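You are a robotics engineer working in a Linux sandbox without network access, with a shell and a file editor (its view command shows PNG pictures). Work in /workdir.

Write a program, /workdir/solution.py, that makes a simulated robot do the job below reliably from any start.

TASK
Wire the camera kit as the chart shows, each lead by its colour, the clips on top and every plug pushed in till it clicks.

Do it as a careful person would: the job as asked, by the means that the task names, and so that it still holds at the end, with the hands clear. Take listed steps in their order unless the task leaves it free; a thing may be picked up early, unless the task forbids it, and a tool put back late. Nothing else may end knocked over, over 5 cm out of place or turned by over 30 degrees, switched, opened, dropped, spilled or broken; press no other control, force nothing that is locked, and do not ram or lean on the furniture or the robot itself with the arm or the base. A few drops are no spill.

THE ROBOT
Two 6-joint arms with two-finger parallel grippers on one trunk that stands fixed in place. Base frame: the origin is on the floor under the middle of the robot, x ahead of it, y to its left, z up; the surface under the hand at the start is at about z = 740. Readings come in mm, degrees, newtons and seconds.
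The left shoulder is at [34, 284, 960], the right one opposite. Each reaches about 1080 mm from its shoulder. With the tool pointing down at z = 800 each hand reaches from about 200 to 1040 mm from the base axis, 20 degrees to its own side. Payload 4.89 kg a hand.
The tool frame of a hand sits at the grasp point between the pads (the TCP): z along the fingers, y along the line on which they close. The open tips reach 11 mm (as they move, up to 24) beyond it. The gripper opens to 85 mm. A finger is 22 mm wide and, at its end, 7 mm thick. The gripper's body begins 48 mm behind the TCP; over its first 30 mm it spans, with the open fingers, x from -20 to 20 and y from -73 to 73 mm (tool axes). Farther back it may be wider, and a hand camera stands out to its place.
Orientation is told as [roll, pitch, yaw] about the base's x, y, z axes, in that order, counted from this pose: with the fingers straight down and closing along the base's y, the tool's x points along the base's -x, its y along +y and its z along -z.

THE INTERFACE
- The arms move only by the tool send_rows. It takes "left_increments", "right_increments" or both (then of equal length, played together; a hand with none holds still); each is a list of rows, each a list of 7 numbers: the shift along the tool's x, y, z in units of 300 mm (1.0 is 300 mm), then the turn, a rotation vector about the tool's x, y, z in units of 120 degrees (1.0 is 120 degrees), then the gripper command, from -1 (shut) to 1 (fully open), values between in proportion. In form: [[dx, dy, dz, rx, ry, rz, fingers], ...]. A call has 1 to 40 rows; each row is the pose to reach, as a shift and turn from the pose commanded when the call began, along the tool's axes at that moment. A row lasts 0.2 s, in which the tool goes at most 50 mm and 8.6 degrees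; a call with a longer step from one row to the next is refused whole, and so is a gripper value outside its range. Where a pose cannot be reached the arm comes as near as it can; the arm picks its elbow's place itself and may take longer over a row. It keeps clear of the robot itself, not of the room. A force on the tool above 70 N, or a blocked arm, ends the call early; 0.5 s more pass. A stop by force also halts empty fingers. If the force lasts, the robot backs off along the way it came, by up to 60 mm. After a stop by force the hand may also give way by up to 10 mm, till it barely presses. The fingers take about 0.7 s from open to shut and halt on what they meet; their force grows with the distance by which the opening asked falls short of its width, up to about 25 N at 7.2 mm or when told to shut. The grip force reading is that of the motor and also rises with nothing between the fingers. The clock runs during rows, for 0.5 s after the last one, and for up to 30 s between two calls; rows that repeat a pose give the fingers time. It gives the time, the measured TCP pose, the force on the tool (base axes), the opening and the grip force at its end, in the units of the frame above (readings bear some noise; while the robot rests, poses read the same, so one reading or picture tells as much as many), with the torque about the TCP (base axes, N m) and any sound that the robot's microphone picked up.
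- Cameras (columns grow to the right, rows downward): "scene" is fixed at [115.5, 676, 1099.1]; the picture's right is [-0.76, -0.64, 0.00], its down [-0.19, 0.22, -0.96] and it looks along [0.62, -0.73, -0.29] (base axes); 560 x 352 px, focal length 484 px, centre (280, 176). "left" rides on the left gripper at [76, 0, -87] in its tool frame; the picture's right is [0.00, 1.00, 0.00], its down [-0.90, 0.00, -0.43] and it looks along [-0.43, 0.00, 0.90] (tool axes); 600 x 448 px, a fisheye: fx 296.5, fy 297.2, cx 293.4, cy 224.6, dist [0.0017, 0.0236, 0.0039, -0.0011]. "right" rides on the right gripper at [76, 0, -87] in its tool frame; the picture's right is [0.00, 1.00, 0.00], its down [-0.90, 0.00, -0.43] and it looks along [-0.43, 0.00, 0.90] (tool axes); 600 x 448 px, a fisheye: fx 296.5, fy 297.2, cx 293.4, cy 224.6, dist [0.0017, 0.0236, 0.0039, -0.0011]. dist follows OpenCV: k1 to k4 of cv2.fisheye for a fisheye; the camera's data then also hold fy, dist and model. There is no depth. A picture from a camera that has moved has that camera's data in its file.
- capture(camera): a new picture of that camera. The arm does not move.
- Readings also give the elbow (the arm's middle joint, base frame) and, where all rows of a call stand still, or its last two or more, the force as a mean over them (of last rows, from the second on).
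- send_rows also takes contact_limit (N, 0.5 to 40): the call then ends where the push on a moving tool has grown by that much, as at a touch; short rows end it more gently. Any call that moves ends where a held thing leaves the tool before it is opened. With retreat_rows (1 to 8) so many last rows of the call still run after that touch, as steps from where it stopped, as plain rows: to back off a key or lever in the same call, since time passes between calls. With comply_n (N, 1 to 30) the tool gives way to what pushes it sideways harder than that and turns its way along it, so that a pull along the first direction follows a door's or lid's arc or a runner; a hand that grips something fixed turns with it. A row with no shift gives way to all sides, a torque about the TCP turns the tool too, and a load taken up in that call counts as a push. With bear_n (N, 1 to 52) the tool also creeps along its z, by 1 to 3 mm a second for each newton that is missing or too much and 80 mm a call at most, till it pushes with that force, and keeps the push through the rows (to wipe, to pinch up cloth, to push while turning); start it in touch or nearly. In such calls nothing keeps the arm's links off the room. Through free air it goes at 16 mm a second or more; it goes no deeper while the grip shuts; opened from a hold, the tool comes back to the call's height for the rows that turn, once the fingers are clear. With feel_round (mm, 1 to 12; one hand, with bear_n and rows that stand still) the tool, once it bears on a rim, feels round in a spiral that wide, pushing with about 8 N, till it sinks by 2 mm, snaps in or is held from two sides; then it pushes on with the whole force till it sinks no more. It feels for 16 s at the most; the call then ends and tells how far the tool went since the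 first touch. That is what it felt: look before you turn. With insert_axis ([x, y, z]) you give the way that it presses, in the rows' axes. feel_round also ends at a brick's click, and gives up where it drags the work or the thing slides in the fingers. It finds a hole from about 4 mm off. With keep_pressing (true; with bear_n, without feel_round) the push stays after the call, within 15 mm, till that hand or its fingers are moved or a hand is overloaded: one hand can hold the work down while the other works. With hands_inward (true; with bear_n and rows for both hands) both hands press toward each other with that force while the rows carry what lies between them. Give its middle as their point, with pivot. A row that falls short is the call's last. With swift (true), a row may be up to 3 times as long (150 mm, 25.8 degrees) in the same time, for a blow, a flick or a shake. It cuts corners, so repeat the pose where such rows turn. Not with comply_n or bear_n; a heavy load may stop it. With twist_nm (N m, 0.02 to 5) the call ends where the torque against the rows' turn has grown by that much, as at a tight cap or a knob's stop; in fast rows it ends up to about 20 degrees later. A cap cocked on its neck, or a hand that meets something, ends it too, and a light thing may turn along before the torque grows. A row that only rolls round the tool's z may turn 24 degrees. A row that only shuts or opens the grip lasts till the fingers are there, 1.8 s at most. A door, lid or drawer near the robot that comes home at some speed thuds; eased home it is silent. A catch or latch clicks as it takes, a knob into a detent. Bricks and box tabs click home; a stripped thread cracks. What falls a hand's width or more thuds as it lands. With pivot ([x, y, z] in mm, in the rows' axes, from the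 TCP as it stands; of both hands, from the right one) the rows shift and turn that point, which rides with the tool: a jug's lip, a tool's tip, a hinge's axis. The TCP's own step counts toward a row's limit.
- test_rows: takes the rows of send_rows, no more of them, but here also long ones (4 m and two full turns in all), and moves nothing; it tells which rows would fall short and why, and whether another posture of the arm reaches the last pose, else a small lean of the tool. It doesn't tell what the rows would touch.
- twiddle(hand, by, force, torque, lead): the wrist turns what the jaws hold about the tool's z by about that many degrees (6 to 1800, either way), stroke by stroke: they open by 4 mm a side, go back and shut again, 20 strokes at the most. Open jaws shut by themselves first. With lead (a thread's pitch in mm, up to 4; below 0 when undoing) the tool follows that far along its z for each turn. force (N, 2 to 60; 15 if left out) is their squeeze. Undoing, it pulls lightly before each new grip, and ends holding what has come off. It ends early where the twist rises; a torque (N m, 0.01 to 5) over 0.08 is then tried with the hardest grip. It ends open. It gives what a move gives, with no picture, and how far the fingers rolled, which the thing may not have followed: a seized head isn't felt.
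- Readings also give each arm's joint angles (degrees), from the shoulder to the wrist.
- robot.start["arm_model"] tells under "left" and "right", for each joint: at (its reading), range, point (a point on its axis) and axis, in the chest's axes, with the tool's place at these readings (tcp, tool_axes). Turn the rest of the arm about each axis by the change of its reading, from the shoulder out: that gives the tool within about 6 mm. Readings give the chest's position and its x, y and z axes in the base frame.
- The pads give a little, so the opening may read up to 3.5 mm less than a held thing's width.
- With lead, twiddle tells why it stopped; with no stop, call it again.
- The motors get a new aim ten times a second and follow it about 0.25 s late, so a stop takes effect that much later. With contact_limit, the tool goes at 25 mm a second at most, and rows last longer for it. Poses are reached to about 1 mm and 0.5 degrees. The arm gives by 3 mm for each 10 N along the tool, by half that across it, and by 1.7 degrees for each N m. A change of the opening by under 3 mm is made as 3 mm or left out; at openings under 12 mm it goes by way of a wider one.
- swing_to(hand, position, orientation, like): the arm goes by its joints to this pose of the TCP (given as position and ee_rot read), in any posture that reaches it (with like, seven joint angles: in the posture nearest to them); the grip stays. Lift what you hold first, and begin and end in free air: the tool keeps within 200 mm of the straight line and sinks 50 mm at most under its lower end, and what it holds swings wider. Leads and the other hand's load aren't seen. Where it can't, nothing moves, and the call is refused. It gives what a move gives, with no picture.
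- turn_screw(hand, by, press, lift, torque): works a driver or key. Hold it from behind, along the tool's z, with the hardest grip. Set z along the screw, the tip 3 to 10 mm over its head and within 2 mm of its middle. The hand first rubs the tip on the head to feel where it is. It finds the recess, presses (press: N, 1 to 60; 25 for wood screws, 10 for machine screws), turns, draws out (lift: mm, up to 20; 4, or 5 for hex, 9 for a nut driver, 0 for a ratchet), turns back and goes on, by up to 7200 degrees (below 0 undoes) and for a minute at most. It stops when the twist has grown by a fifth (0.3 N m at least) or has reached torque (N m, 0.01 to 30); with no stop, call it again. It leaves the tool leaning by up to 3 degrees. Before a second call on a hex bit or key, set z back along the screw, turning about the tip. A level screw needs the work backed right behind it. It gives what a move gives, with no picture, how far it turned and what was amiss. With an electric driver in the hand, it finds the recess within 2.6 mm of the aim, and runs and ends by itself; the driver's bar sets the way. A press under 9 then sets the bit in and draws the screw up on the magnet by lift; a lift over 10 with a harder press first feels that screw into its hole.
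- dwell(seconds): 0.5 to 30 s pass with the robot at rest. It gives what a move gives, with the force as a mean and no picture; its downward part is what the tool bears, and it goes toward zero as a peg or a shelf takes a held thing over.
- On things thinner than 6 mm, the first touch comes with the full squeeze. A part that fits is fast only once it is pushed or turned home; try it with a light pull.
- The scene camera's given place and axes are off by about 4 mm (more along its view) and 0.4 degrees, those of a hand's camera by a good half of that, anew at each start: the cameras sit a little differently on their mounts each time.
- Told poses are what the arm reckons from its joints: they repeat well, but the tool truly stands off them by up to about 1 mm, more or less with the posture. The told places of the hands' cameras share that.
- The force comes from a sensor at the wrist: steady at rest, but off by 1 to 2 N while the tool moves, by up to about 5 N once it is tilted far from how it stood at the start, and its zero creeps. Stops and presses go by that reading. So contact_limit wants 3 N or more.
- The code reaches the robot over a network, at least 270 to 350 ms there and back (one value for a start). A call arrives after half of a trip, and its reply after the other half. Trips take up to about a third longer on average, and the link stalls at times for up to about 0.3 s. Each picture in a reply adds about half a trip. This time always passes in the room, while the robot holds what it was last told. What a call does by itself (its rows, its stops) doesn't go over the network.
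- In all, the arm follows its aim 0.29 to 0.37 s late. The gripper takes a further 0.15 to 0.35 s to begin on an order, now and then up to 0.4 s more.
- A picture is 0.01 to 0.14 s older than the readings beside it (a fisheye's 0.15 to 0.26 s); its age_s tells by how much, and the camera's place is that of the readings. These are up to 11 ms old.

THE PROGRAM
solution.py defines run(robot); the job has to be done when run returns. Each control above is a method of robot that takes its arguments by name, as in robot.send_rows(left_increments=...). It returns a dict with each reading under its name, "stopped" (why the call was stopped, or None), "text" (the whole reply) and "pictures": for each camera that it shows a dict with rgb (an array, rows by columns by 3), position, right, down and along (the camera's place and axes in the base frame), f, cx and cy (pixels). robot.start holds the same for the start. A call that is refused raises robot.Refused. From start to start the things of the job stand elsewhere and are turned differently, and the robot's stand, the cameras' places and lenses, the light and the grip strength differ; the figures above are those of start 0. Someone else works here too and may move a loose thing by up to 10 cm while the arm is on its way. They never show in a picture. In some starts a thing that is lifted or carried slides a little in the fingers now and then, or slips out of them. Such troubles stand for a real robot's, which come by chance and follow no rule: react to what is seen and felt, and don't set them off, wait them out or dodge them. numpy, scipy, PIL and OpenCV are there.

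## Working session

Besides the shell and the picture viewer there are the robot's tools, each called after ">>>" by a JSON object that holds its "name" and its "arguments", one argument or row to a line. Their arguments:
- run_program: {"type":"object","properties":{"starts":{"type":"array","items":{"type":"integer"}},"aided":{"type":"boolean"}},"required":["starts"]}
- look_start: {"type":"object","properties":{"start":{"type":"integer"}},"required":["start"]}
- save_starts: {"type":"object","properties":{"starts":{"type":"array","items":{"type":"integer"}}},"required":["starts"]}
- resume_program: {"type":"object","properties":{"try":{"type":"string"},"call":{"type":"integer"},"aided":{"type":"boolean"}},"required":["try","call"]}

Start 0 reads:
t: 0.0
left_position: [596.6, 181.7, 1025.5]
left_ee_rot: [0.0, 0.0, 0.0]
left_force: [0.0, 0.0, 0.0]
left_wrist_torque: [0.0, 0.0, 0.0]
left_gripper_width: 85.3
left_gripper_force: 0.1
left_joint angles: [10.8, 12.8, 0.0, 93.0, 105.8, 90.0, 10.8]
left_elbow: [150.9, 395.9, 1374.2]
right_position: [571.9, -291.5, 1062.6]
right_ee_rot: [0.0, -0.1, -0.3]
right_force: [0.0, 0.0, 0.0]
right_wrist_torque: [0.0, 0.0, 0.0]
right_gripper_width: 85.3
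right_gripper_force: 0.2
right_joint angles: [-0.6, 3.5, 0.0, 98.2, 101.9, 90.0, -0.4]
right_elbow: [86.0, -413.0, 1383.9]
chest position: [0.0, 0.0, 959.9]
chest axes: [[1.0, 0.0, 0.0], [0.0, 1.0, 0.0], [0.0, 0.0, 1.0]]
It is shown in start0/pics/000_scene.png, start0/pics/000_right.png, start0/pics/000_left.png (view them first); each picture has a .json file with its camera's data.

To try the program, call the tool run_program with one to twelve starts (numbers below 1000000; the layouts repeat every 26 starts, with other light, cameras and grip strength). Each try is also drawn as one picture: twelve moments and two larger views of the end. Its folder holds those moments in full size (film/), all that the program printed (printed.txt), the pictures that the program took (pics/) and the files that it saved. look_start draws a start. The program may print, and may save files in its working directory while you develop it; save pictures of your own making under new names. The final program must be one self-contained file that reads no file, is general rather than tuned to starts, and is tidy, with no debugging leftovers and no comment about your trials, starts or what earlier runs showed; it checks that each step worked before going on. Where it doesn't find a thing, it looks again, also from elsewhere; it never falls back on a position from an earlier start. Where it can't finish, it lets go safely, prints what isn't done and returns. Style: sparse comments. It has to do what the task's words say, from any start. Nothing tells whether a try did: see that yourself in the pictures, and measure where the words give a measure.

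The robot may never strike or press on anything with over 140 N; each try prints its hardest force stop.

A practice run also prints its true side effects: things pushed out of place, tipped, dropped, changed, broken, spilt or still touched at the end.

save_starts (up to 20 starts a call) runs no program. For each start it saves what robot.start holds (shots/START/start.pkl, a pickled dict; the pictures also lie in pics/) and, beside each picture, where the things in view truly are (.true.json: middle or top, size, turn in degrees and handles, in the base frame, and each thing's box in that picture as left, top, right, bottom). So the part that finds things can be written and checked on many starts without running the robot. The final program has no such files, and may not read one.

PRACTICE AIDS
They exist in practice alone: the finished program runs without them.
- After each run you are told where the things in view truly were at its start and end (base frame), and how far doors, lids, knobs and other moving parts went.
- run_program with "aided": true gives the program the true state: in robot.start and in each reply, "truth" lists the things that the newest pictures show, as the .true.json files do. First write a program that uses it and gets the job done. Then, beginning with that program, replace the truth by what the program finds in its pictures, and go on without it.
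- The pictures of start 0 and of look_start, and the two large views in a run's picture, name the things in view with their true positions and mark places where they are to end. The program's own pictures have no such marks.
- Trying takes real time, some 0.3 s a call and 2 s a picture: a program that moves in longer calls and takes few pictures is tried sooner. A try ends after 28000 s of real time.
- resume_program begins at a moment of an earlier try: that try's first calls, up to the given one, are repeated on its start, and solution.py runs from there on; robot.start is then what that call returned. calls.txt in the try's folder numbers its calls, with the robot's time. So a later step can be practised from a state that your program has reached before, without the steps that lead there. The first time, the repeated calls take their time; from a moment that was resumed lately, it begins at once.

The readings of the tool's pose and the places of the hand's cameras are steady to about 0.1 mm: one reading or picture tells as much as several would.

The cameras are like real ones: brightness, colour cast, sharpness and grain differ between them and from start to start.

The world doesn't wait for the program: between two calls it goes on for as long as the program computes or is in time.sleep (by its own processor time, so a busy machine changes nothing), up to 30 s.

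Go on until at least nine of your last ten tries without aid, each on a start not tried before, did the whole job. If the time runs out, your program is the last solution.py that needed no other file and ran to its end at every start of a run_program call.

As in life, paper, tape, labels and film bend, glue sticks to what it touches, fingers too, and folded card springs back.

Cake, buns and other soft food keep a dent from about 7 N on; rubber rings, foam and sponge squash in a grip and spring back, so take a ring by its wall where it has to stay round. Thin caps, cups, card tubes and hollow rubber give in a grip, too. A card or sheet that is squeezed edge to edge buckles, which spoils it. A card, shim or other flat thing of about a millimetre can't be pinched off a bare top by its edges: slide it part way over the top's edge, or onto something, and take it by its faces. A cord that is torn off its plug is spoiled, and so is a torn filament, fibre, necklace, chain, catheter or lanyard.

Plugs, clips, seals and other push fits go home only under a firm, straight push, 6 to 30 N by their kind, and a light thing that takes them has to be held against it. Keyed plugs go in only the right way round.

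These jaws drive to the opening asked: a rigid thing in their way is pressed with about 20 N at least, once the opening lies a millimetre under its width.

```bash
cd /workdir; ls -laR . | head -50; cat start0/pics/*.json; nproc; free -g; python3 -V; pip list 2>/dev/null
```

```text
.:
total 16
drwxr-xr-x  4 agent agent 4096 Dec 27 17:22 .
drwxr-xr-x 22 root  root  4096 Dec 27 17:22 ..
drwxr-xr-x  2 agent agent 4096 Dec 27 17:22 pics
drwxr-xr-x  3 agent agent 4096 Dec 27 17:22 start0

./pics:
total 8
drwxr-xr-x 2 agent agent 4096 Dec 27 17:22 .
drwxr-xr-x 4 agent agent 4096 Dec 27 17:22 ..

./start0:
total 12
drwxr-xr-x 3 agent agent 4096 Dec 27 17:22 .
drwxr-xr-x 4 agent agent 4096 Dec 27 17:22 ..
drwxr-xr-x 2 agent agent 4096 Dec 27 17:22 pics

./start0/pics:
total 1096
drwxr-xr-x 2 agent agent   4096 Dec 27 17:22 .
drwxr-xr-x 3 agent agent   4096 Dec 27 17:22 ..
-rw-r--r-- 1 agent agent    269 Jan  1  1970 000_left.json
-rw-r--r-- 1 agent agent 413631 Jan  1  1970 000_left.png
-rw-r--r-- 1 agent agent    269 Jan  1  1970 000_right.json
-rw-r--r-- 1 agent agent 360236 Jan  1  1970 000_right.png
-rw-r--r-- 1 agent agent    195 Jan  1  1970 000_scene.json
-rw-r--r-- 1 agent agent 324959 Jan  1  1970 000_scene.png
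{"position": [521.1, 180.2, 1112.9], "right": [-0.0002, 1.0, 0.0001], "down": [0.9025, 0.0002, 0.4305], "along": [0.4305, 0.0002, -0.9025], "f": 296.5, "cx": 293.4, "cy": 224.6, "fy": 297.2, "dist": [0.0017, 0.0236, 0.0039, -0.0011], "model": "fisheye", "age_s": 0.212}{"position": [496.3, -290.5, 1149.4], "right": [0.004, 1.0, 0.0007], "down": [0.9016, -0.004, 0.4326], "along": [0.4326, -0.0011, -0.9016], "f": 296.5, "cx": 293.4, "cy": 224.6, "fy": 297.2, "dist": [0.0017, 0.0236, 0.0039, -0.0011], "model": "fisheye", "age_s": 0.245}{"position": [115.5, 676.0, 1099.1], "right": [-0.7649, -0.6441, 0.0], "down": [-0.189, 0.2245, -0.956], "along": [0.6158, -0.7312, -0.2935], "f": 483.6, "cx": 280.0, "cy": 176.0, "age_s": 0.081}2
               total        used        free      shared  buff/cache   available
Mem:               3           0           3           0           0           3
Swap:              0           0           0
Python 3.13.15
```

View /workdir/start0/pics/000_scene.png

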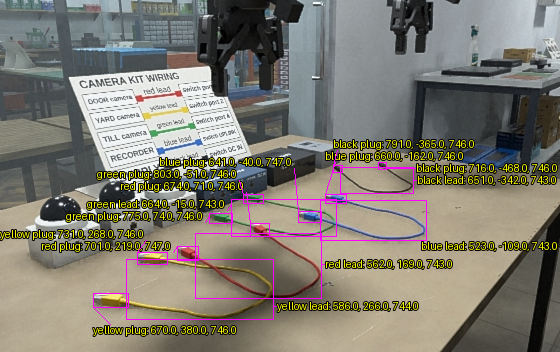

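View /workdir/start0/pics/000_right.png

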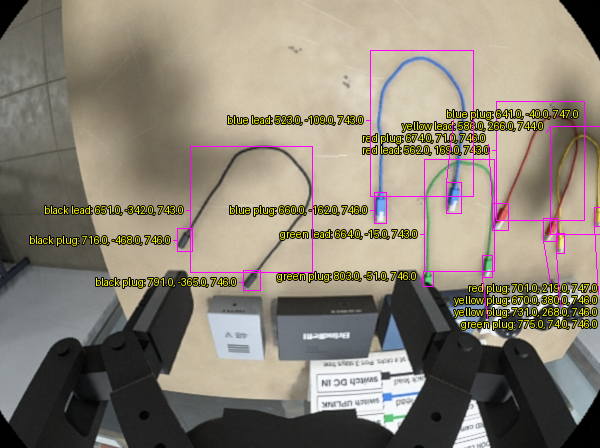

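View /workdir/start0/pics/000_left.png

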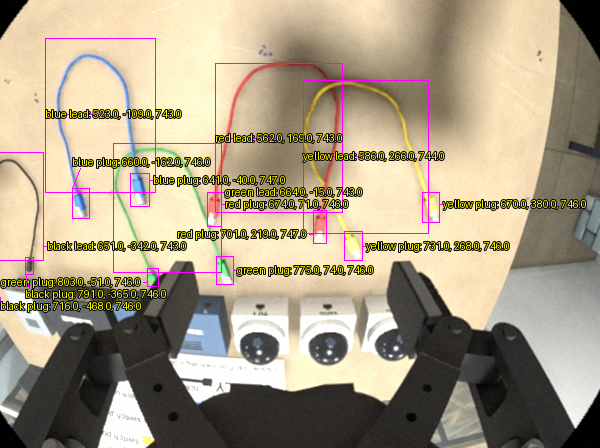

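>>> {"name": "save_starts", "arguments": {
  "starts": [0,1,2,3,4,5,6,7,8,9,10,11,12]
}}

```text
shots/0: start.pkl, pics/000_scene.true.json, pics/000_right.true.json, pics/000_left.true.json
shots/1: start.pkl, pics/000_scene.true.json, pics/000_right.true.json, pics/000_left.true.json
shots/2: start.pkl, pics/000_scene.true.json, pics/000_right.true.json, pics/000_left.true.json
shots/3: start.pkl, pics/000_scene.true.json, pics/000_right.true.json, pics/000_left.true.json
shots/4: start.pkl, pics/000_scene.true.json, pics/000_right.true.json, pics/000_left.true.json
shots/5: start.pkl, pics/000_scene.true.json, pics/000_right.true.json, pics/000_left.true.json
shots/6: start.pkl, pics/000_scene.true.json, pics/000_right.true.json, pics/000_left.true.json
shots/7: start.pkl, pics/000_scene.true.json, pics/000_right.true.json, pics/000_left.true.json
shots/8: start.pkl, pics/000_scene.true.json, pics/000_right.true.json, pics/000_left.true.json
shots/9: start.pkl, pics/000_scene.true.json, pics/000_right.true.json, pics/000_left.true.json
shots/10: start.pkl, pics/000_scene.true.json, pics/000_right.true.json, pics/000_left.true.json
shots/11: start.pkl, pics/000_scene.true.json, pics/000_right.true.json, pics/000_left.true.json
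shots/12: start.pkl, pics/000_scene.true.json, pics/000_right.true.json, pics/000_left.true.json
```

>>> {"name": "look_start", "arguments": {
  "start": 1
}}

```text
t: 0.0
left_position: [514.6, 314.2, 1036.0]
left_ee_rot: [0.0, 0.0, 0.1]
left_force: [0.0, 0.0, 0.0]
left_wrist_torque: [0.0, 0.0, 0.0]
left_gripper_width: 85.0
left_gripper_force: 0.1
left_joint angles: [-3.6, -4.1, 0.0, 109.8, 105.7, 90.0, -3.5]
left_elbow: [30.0, 411.0, 1383.9]
right_position: [555.2, -73.8, 1030.3]
right_ee_rot: [0.1, 0.0, -0.2]
right_force: [0.0, 0.0, 0.0]
right_wrist_torque: [0.0, 0.0, 0.0]
right_gripper_width: 85.0
right_gripper_force: 0.1
right_joint angles: [22.1, 14.9, 0.0, 89.6, 104.6, 89.9, 22.3]
right_elbow: [158.9, -372.0, 1371.0]
chest position: [-0.3, 0.0, 960.0]
chest axes: [[1.0, 0.0, 0.0], [0.0, 1.0, 0.0], [0.0, 0.0, 1.0]]
pictures: runs/002_start1/pics/000_scene.png, runs/002_start1/pics/000_right.png, runs/002_start1/pics/000_left.png
```

```bash
cd /workdir; ls -R shots/0; cat shots/0/pics/000_scene.true.json; echo; cat shots/0/pics/000_left.true.json; python3 -c "
import pickle
d=pickle.load(open('shots/0/start.pkl','rb'))
for k,v in d.items():
    if k=='pictures':
        for c,p in v.items(): print(c,{a:(b.shape if a=='rgb' else b) for a,b in p.items()})
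    else: print(k,repr(v))
import cv2,scipy,numpy,PIL;print(cv2.__version__,scipy.__version__,numpy.__version__,PIL.__version__)
"
```

```text
shots/0:
pics
start.pkl

shots/0/pics:
000_left.json
000_left.png
000_left.true.json
000_right.json
000_right.png
000_right.true.json
000_scene.json
000_scene.png
000_scene.true.json
{"time_s": 0.0, "things": [{"name": "red lead", "centre": [562.0, 169.0, 743.0], "corners": [[503.0, 223.0, 742.0], [495.0, 133.0, 742.0], [653.0, 76.0, 746.0], [679.0, 221.0, 748.0]], "top_z": 748.0, "box": [195, 233, 321, 298]}, {"name": "red plug", "centre": [701.0, 219.0, 747.0], "size": [14.0, 13.0, 49.0], "yaw": -95.0, "tilt": 87, "foot_top_z": [739.0, 755.0], "box": [177, 246, 198, 260]}, {"name": "red plug", "centre": [674.0, 71.0, 746.0], "size": [14.0, 13.0, 49.0], "yaw": -104.0, "tilt": 90, "foot_top_z": [740.0, 753.0], "box": [250, 223, 269, 236]}, {"name": "yellow lead", "centre": [586.0, 266.0, 744.0], "corners": [[650.0, 370.0, 746.0], [516.0, 289.0, 744.0], [552.0, 201.0, 744.0], [711.0, 258.0, 746.0]], "top_z": 747.0, "box": [126, 259, 273, 319]}, {"name": "yellow plug", "centre": [670.0, 380.0, 746.0], "size": [14.0, 13.0, 49.0], "yaw": -63.0, "tilt": 90, "foot_top_z": [740.0, 753.0], "box": [93, 293, 128, 307]}, {"name": "yellow plug", "centre": [731.0, 268.0, 746.0], "size": [14.0, 13.0, 49.0], "yaw": -63.0, "tilt": 90, "foot_top_z": [740.0, 753.0], "box": [137, 252, 167, 264]}, {"name": "green lead", "centre": [664.0, -15.0, 743.0], "corners": [[753.0, 70.0, 746.0], [594.0, 19.0, 742.0], [610.0, -73.0, 742.0], [781.0, -55.0, 746.0]], "top_z": 746.0, "box": [231, 199, 336, 236]}, {"name": "green plug", "centre": [775.0, 74.0, 746.0], "size": [14.0, 13.0, 49.0], "yaw": -78.0, "tilt": 90, "foot_top_z": [740.0, 753.0], "box": [209, 213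, 232, 223]}, {"name": "green plug", "centre": [803.0, -51.0, 746.0], "size": [14.0, 13.0, 49.0], "yaw": -78.0, "tilt": 90, "foot_top_z": [740.0, 753.0], "box": [243, 194, 263, 203]}, {"name": "blue lead", "centre": [523.0, -109.0, 743.0], "corners": [[619.0, -40.0, 748.0], [455.0, -73.0, 742.0], [456.0, -146.0, 742.0], [638.0, -163.0, 746.0]], "top_z": 748.0, "box": [320, 200, 426, 240]}, {"name": "blue plug", "centre": [641.0, -40.0, 747.0], "size": [14.0, 13.0, 49.0], "yaw": -89.0, "tilt": 87, "foot_top_z": [739.0, 755.0], "box": [298, 211, 321, 222]}, {"name": "blue plug", "centre": [660.0, -162.0, 746.0], "size": [14.0, 13.0, 49.0], "yaw": -86.0, "tilt": 90, "foot_top_z": [740.0, 753.0], "box": [325, 194, 346, 203]}, {"name": "black lead", "centre": [651.0, -342.0, 743.0], "corners": [[630.0, -267.0, 742.0], [573.0, -345.0, 742.0], [699.0, -456.0, 746.0], [774.0, -352.0, 746.0]], "top_z": 746.0, "box": [340, 167, 413, 193]}, {"name": "black plug", "centre": [791.0, -365.0, 746.0], "size": [13.0, 13.0, 46.0], "yaw": -126.0, "tilt": 90, "foot_top_z": [740.0, 753.0], "box": [333, 165, 342, 172]}, {"name": "black plug", "centre": [716.0, -468.0, 746.0], "size": [13.0, 13.0, 46.0], "yaw": -126.0, "tilt": 90, "foot_top_z": [740.0, 753.0], "box": [378, 162, 386, 169]}]}
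{"time_s": 0.0, "things": [{"name": "red lead", "centre": [562.0, 169.0, 743.0], "corners": [[503.0, 223.0, 742.0], [495.0, 133.0, 742.0], [653.0, 76.0, 746.0], [679.0, 221.0, 748.0]], "top_z": 748.0, "box": [215, 63, 342, 212]}, {"name": "red plug", "centre": [701.0, 219.0, 747.0], "size": [14.0, 13.0, 49.0], "yaw": -95.0, "tilt": 87, "foot_top_z": [739.0, 755.0], "box": [313, 210, 326, 243]}, {"name": "red plug", "centre": [674.0, 71.0, 746.0], "size": [14.0, 13.0, 49.0], "yaw": -104.0, "tilt": 90, "foot_top_z": [740.0, 753.0], "box": [207, 192, 221, 226]}, {"name": "yellow lead", "centre": [586.0, 266.0, 744.0], "corners": [[650.0, 370.0, 746.0], [516.0, 289.0, 744.0], [552.0, 201.0, 744.0], [711.0, 258.0, 746.0]], "top_z": 747.0, "box": [303, 80, 428, 233]}, {"name": "yellow plug", "centre": [670.0, 380.0, 746.0], "size": [14.0, 13.0, 49.0], "yaw": -63.0, "tilt": 90, "foot_top_z": [740.0, 753.0], "box": [422, 192, 439, 222]}, {"name": "yellow plug", "centre": [731.0, 268.0, 746.0], "size": [14.0, 13.0, 49.0], "yaw": -63.0, "tilt": 90, "foot_top_z": [740.0, 753.0], "box": [344, 231, 362, 260]}, {"name": "green lead", "centre": [664.0, -15.0, 743.0], "corners": [[753.0, 70.0, 746.0], [594.0, 19.0, 742.0], [610.0, -73.0, 742.0], [781.0, -55.0, 746.0]], "top_z": 746.0, "box": [113, 143, 221, 272]}, {"name": "green plug", "centre": [775.0, 74.0, 746.0], "size": [14.0, 13.0, 49.0], "yaw": -78.0, "tilt": 90, "foot_top_z": [740.0, 753.0], "box": [216, 256, 233, 284]}, {"name": "green plug", "centre": [803.0, -51.0, 746.0], "size": [14.0, 13.0, 49.0], "yaw": -78.0, "tilt": 90, "foot_top_z": [740.0, 753.0], "box": [147, 268, 158, 286]}, {"name": "blue lead", "centre": [523.0, -109.0, 743.0], "corners": [[619.0, -40.0, 748.0], [455.0, -73.0, 742.0], [456.0, -146.0, 742.0], [638.0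, -163.0, 746.0]], "top_z": 748.0, "box": [45, 38, 155, 192]}, {"name": "blue plug", "centre": [641.0, -40.0, 747.0], "size": [14.0, 13.0, 49.0], "yaw": -89.0, "tilt": 87, "foot_top_z": [739.0, 755.0], "box": [130, 173, 149, 206]}, {"name": "blue plug", "centre": [660.0, -162.0, 746.0], "size": [14.0, 13.0, 49.0], "yaw": -86.0, "tilt": 90, "foot_top_z": [740.0, 753.0], "box": [72, 188, 89, 218]}, {"name": "black lead", "centre": [651.0, -342.0, 743.0], "corners": [[630.0, -267.0, 742.0], [573.0, -345.0, 742.0], [699.0, -456.0, 746.0], [774.0, -352.0, 746.0]], "top_z": 746.0, "box": [-10, 152, 43, 260]}, {"name": "black plug", "centre": [791.0, -365.0, 746.0], "size": [13.0, 13.0, 46.0], "yaw": -126.0, "tilt": 90, "foot_top_z": [740.0, 753.0], "box": [25, 257, 33, 274]}, {"name": "black plug", "centre": [716.0, -468.0, 746.0], "size": [13.0, 13.0, 46.0], "yaw": -126.0, "tilt": 90, "foot_top_z": [740.0, 753.0], "box": [-14, 224, -8, 241]}]}stopped None
text 't: 0.0\nleft_position: [596.6, 181.7, 1025.5]\nleft_ee_rot: [0.0, 0.0, 0.0]\nleft_force: [0.0, 0.0, 0.0]\nleft_wrist_torque: [0.0, 0.0, 0.0]\nleft_gripper_width: 85.3\nleft_gripper_force: 0.1\nleft_joint angles: [10.8, 12.8, 0.0, 93.0, 105.8, 90.0, 10.8]\nleft_elbow: [150.9, 395.9, 1374.2]\nright_position: [571.9, -291.5, 1062.6]\nright_ee_rot: [0.0, -0.1, -0.3]\nright_force: [0.0, 0.0, 0.0]\nright_wrist_torque: [0.0, 0.0, 0.0]\nright_gripper_width: 85.3\nright_gripper_force: 0.2\nright_joint angles: [-0.6, 3.5, 0.0, 98.2, 101.9, 90.0, -0.4]\nright_elbow: [86.0, -413.0, 1383.9]\nchest position: [0.0, 0.0, 959.9]\nchest axes: [[1.0, 0.0, 0.0], [0.0, 1.0, 0.0], [0.0, 0.0, 1.0]]'
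t 0.0
left_position [596.6, 181.7, 1025.5]
left_ee_rot [0.0, 0.0, 0.0]
left_force [0.0, 0.0, 0.0]
left_wrist_torque [0.0, 0.0, 0.0]
left_gripper_width 85.3
left_gripper_force 0.1
left_joint angles [10.8, 12.8, 0.0, 93.0, 105.8, 90.0, 10.8]
left_elbow [150.9, 395.9, 1374.2]
right_position [571.9, -291.5, 1062.6]
right_ee_rot [0.0, -0.1, -0.3]
right_force [0.0, 0.0, 0.0]
right_wrist_torque [0.0, 0.0, 0.0]
right_gripper_width 85.3
right_gripper_force 0.2
right_joint angles [-0.6, 3.5, 0.0, 98.2, 101.9, 90.0, -0.4]
right_elbow [86.0, -413.0, 1383.9]
chest position [0.0, 0.0, 959.9]
chest axes [[1.0, 0.0, 0.0], [0.0, 1.0, 0.0], [0.0, 0.0, 1.0]]
scene {'position': array([ 115.5,  676. , 1099.1]), 'right': array([-0.7649, -0.6441,  0.    ]), 'down': array([-0.189 ,  0.2245, -0.956 ]), 'along': array([ 0.6158, -0.7312, -0.2935]), 'f': 483.6, 'cx': 280.0, 'cy': 176.0, 'age_s': 0.081, 'rgb': (352, 560, 3)}
right {'position': array([ 496.3, -290.5, 1149.4]), 'right': array([4.e-03, 1.e+00, 7.e-04]), 'down': array([ 0.9016, -0.004 ,  0.4326]), 'along': array([ 0.4326, -0.0011, -0.9016]), 'f': 296.5, 'cx': 293.4, 'cy': 224.6, 'fy': 297.2, 'dist': array([ 0.0017,  0.0236,  0.0039, -0.0011]), 'model': 'fisheye', 'age_s': 0.245, 'rgb': (448, 600, 3)}
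left {'position': array([ 521.1,  180.2, 1112.9]), 'right': array([-2.e-04,  1.e+00,  1.e-04]), 'down': array([9.025e-01, 2.000e-04, 4.305e-01]), 'along': array([ 4.305e-01,  2.000e-04, -9.025e-01]), 'f': 296.5, 'cx': 293.4, 'cy': 224.6, 'fy': 297.2, 'dist': array([ 0.0017,  0.0236,  0.0039, -0.0011]), 'model': 'fisheye', 'age_s': 0.212, 'rgb': (448, 600, 3)}
arm_model {'left': {'at': [10.76, 12.81, 0.0, 93.0, 105.84, 89.98, 10.75], 'range': [[-170.0, 170.0], [-95.0, 112.0], [0.0, 0.0], [2.0, 164.0], [-66.0, 273.0], [-170.0, 170.0], [-175.0, 175.0]], 'point': [[60.0, 420.0, 0.0], [34.2, 284.4, 0.0], [34.2, 284.4, 0.0], [151.3, 395.5, 414.4], [521.8, 325.1, 307.6], [498.1, 200.4, 307.6], [596.4, 181.7, 207.6]], 'axis': [[0.0, 0.0, -1.0], [0.1866, 0.9824, 0.0], [0.0, 0.0, 0.0], [0.1866, 0.9824, 0.0], [-0.1866, -0.9824, 0.0], [0.9824, -0.1866, 0.0004], [-0.0004, 0.0004, 1.0]], 'slides': [False, False, False, False, False, False, False], 'tcp': [596.5, 181.6, 65.6], 'tool_axes': [[-1.0, 0.0001, -0.0004], [0.0001, 1.0, -0.0004], [0.0004, -0.0004, -1.0]]}, 'right': {'at': [-0.61, 3.53, 0.0, 98.22, 101.89, 90.0, -0.36], 'range': [[-170.0, 170.0], [-95.0, 112.0], [0.0, 0.0], [2.0, 164.0], [-66.0, 273.0], [-170.0, 170.0], [-175.0, 175.0]], 'point': [[60.0, -420.0, 0.0], [61.5, -282.0, 0.0], [61.5, -282.0, 0.0], [86.3, -413.3, 424.2], [470.0, -417.4, 344.4], [471.4, -290.4, 344.4], [571.6, -291.5, 244.6]], 'axis': [[0.0, 0.0, 1.0], [0.0107, 0.9999, 0.0], [0.0, 0.0, 0.0], [0.0107, 0.9999, 0.0], [-0.0107, -0.9999, 0.0], [-0.9999, 0.0107, -0.0025], [0.0025, 0.0, -1.0]], 'slides': [False, False, False, False, False, False, False], 'tcp': [572.0, -291.5, 102.6], 'tool_axes': [[-1.0, 0.0044, -0.0025], [0.0044, 1.0, 0.0], [0.0025, 0.0, -1.0]]}}
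4.12.0 1.16.1 2.3.5 12.3.0
```

View /workdir/runs/002_start1/pics/000_scene.png

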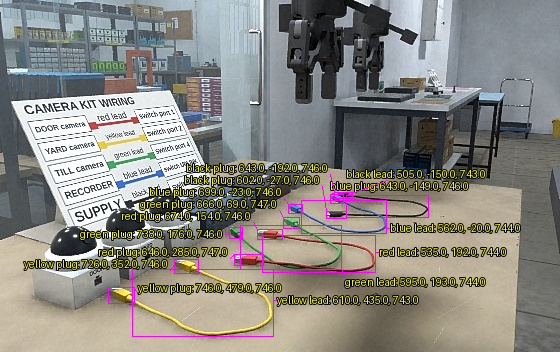

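>>> {"name": "save_starts", "arguments": {
  "starts": [13,14,15,16,17,18,19,20,21,22,23,24,25]
}}

```text
shots/13: start.pkl, pics/000_scene.true.json, pics/000_right.true.json, pics/000_left.true.json
shots/14: start.pkl, pics/000_scene.true.json, pics/000_right.true.json, pics/000_left.true.json
shots/15: start.pkl, pics/000_scene.true.json, pics/000_right.true.json, pics/000_left.true.json
shots/16: start.pkl, pics/000_scene.true.json, pics/000_right.true.json, pics/000_left.true.json
shots/17: start.pkl, pics/000_scene.true.json, pics/000_right.true.json, pics/000_left.true.json
shots/18: start.pkl, pics/000_scene.true.json, pics/000_right.true.json, pics/000_left.true.json
shots/19: start.pkl, pics/000_scene.true.json, pics/000_right.true.json, pics/000_left.true.json
shots/20: start.pkl, pics/000_scene.true.json, pics/000_right.true.json, pics/000_left.true.json
shots/21: start.pkl, pics/000_scene.true.json, pics/000_right.true.json, pics/000_left.true.json
shots/22: start.pkl, pics/000_scene.true.json, pics/000_right.true.json, pics/000_left.true.json
shots/23: start.pkl, pics/000_scene.true.json, pics/000_right.true.json, pics/000_left.true.json
shots/24: start.pkl, pics/000_scene.true.json, pics/000_right.true.json, pics/000_left.true.json
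shots/25: start.pkl, pics/000_scene.true.json, pics/000_right.true.json, pics/000_left.true.json
```

```bash
cd /workdir; mkdir -p v; cat > mont.py <<'E'
import pickle,cv2,numpy as np,sys
def load(s): return pickle.load(open(f'shots/{s}/start.pkl','rb'))
if __name__=='__main__':
    for cam in ('scene','left','right'):
        for k,rng in enumerate((range(0,9),range(9,18),range(18,26))):
            ims=[]
            for s in rng:
                im=load(s)['pictures'][cam]['rgb'][:,:,::-1].copy()
                cv2.putText(im,str(s),(5,25),0,0.8,(0,0,255),2); ims.append(im)
            while len(ims)<9: ims.append(ims[0]*0)
            cv2.imwrite(f'v/m_{cam}{k}.png',np.vstack([np.hstack(ims[i:i+3]) for i in (0,3,6)]))
E
python3 mont.py; ls v
```

```text
m_left0.png
m_left1.png
m_left2.png
m_right0.png
m_right1.png
m_right2.png
m_scene0.png
m_scene1.png
m_scene2.png
```

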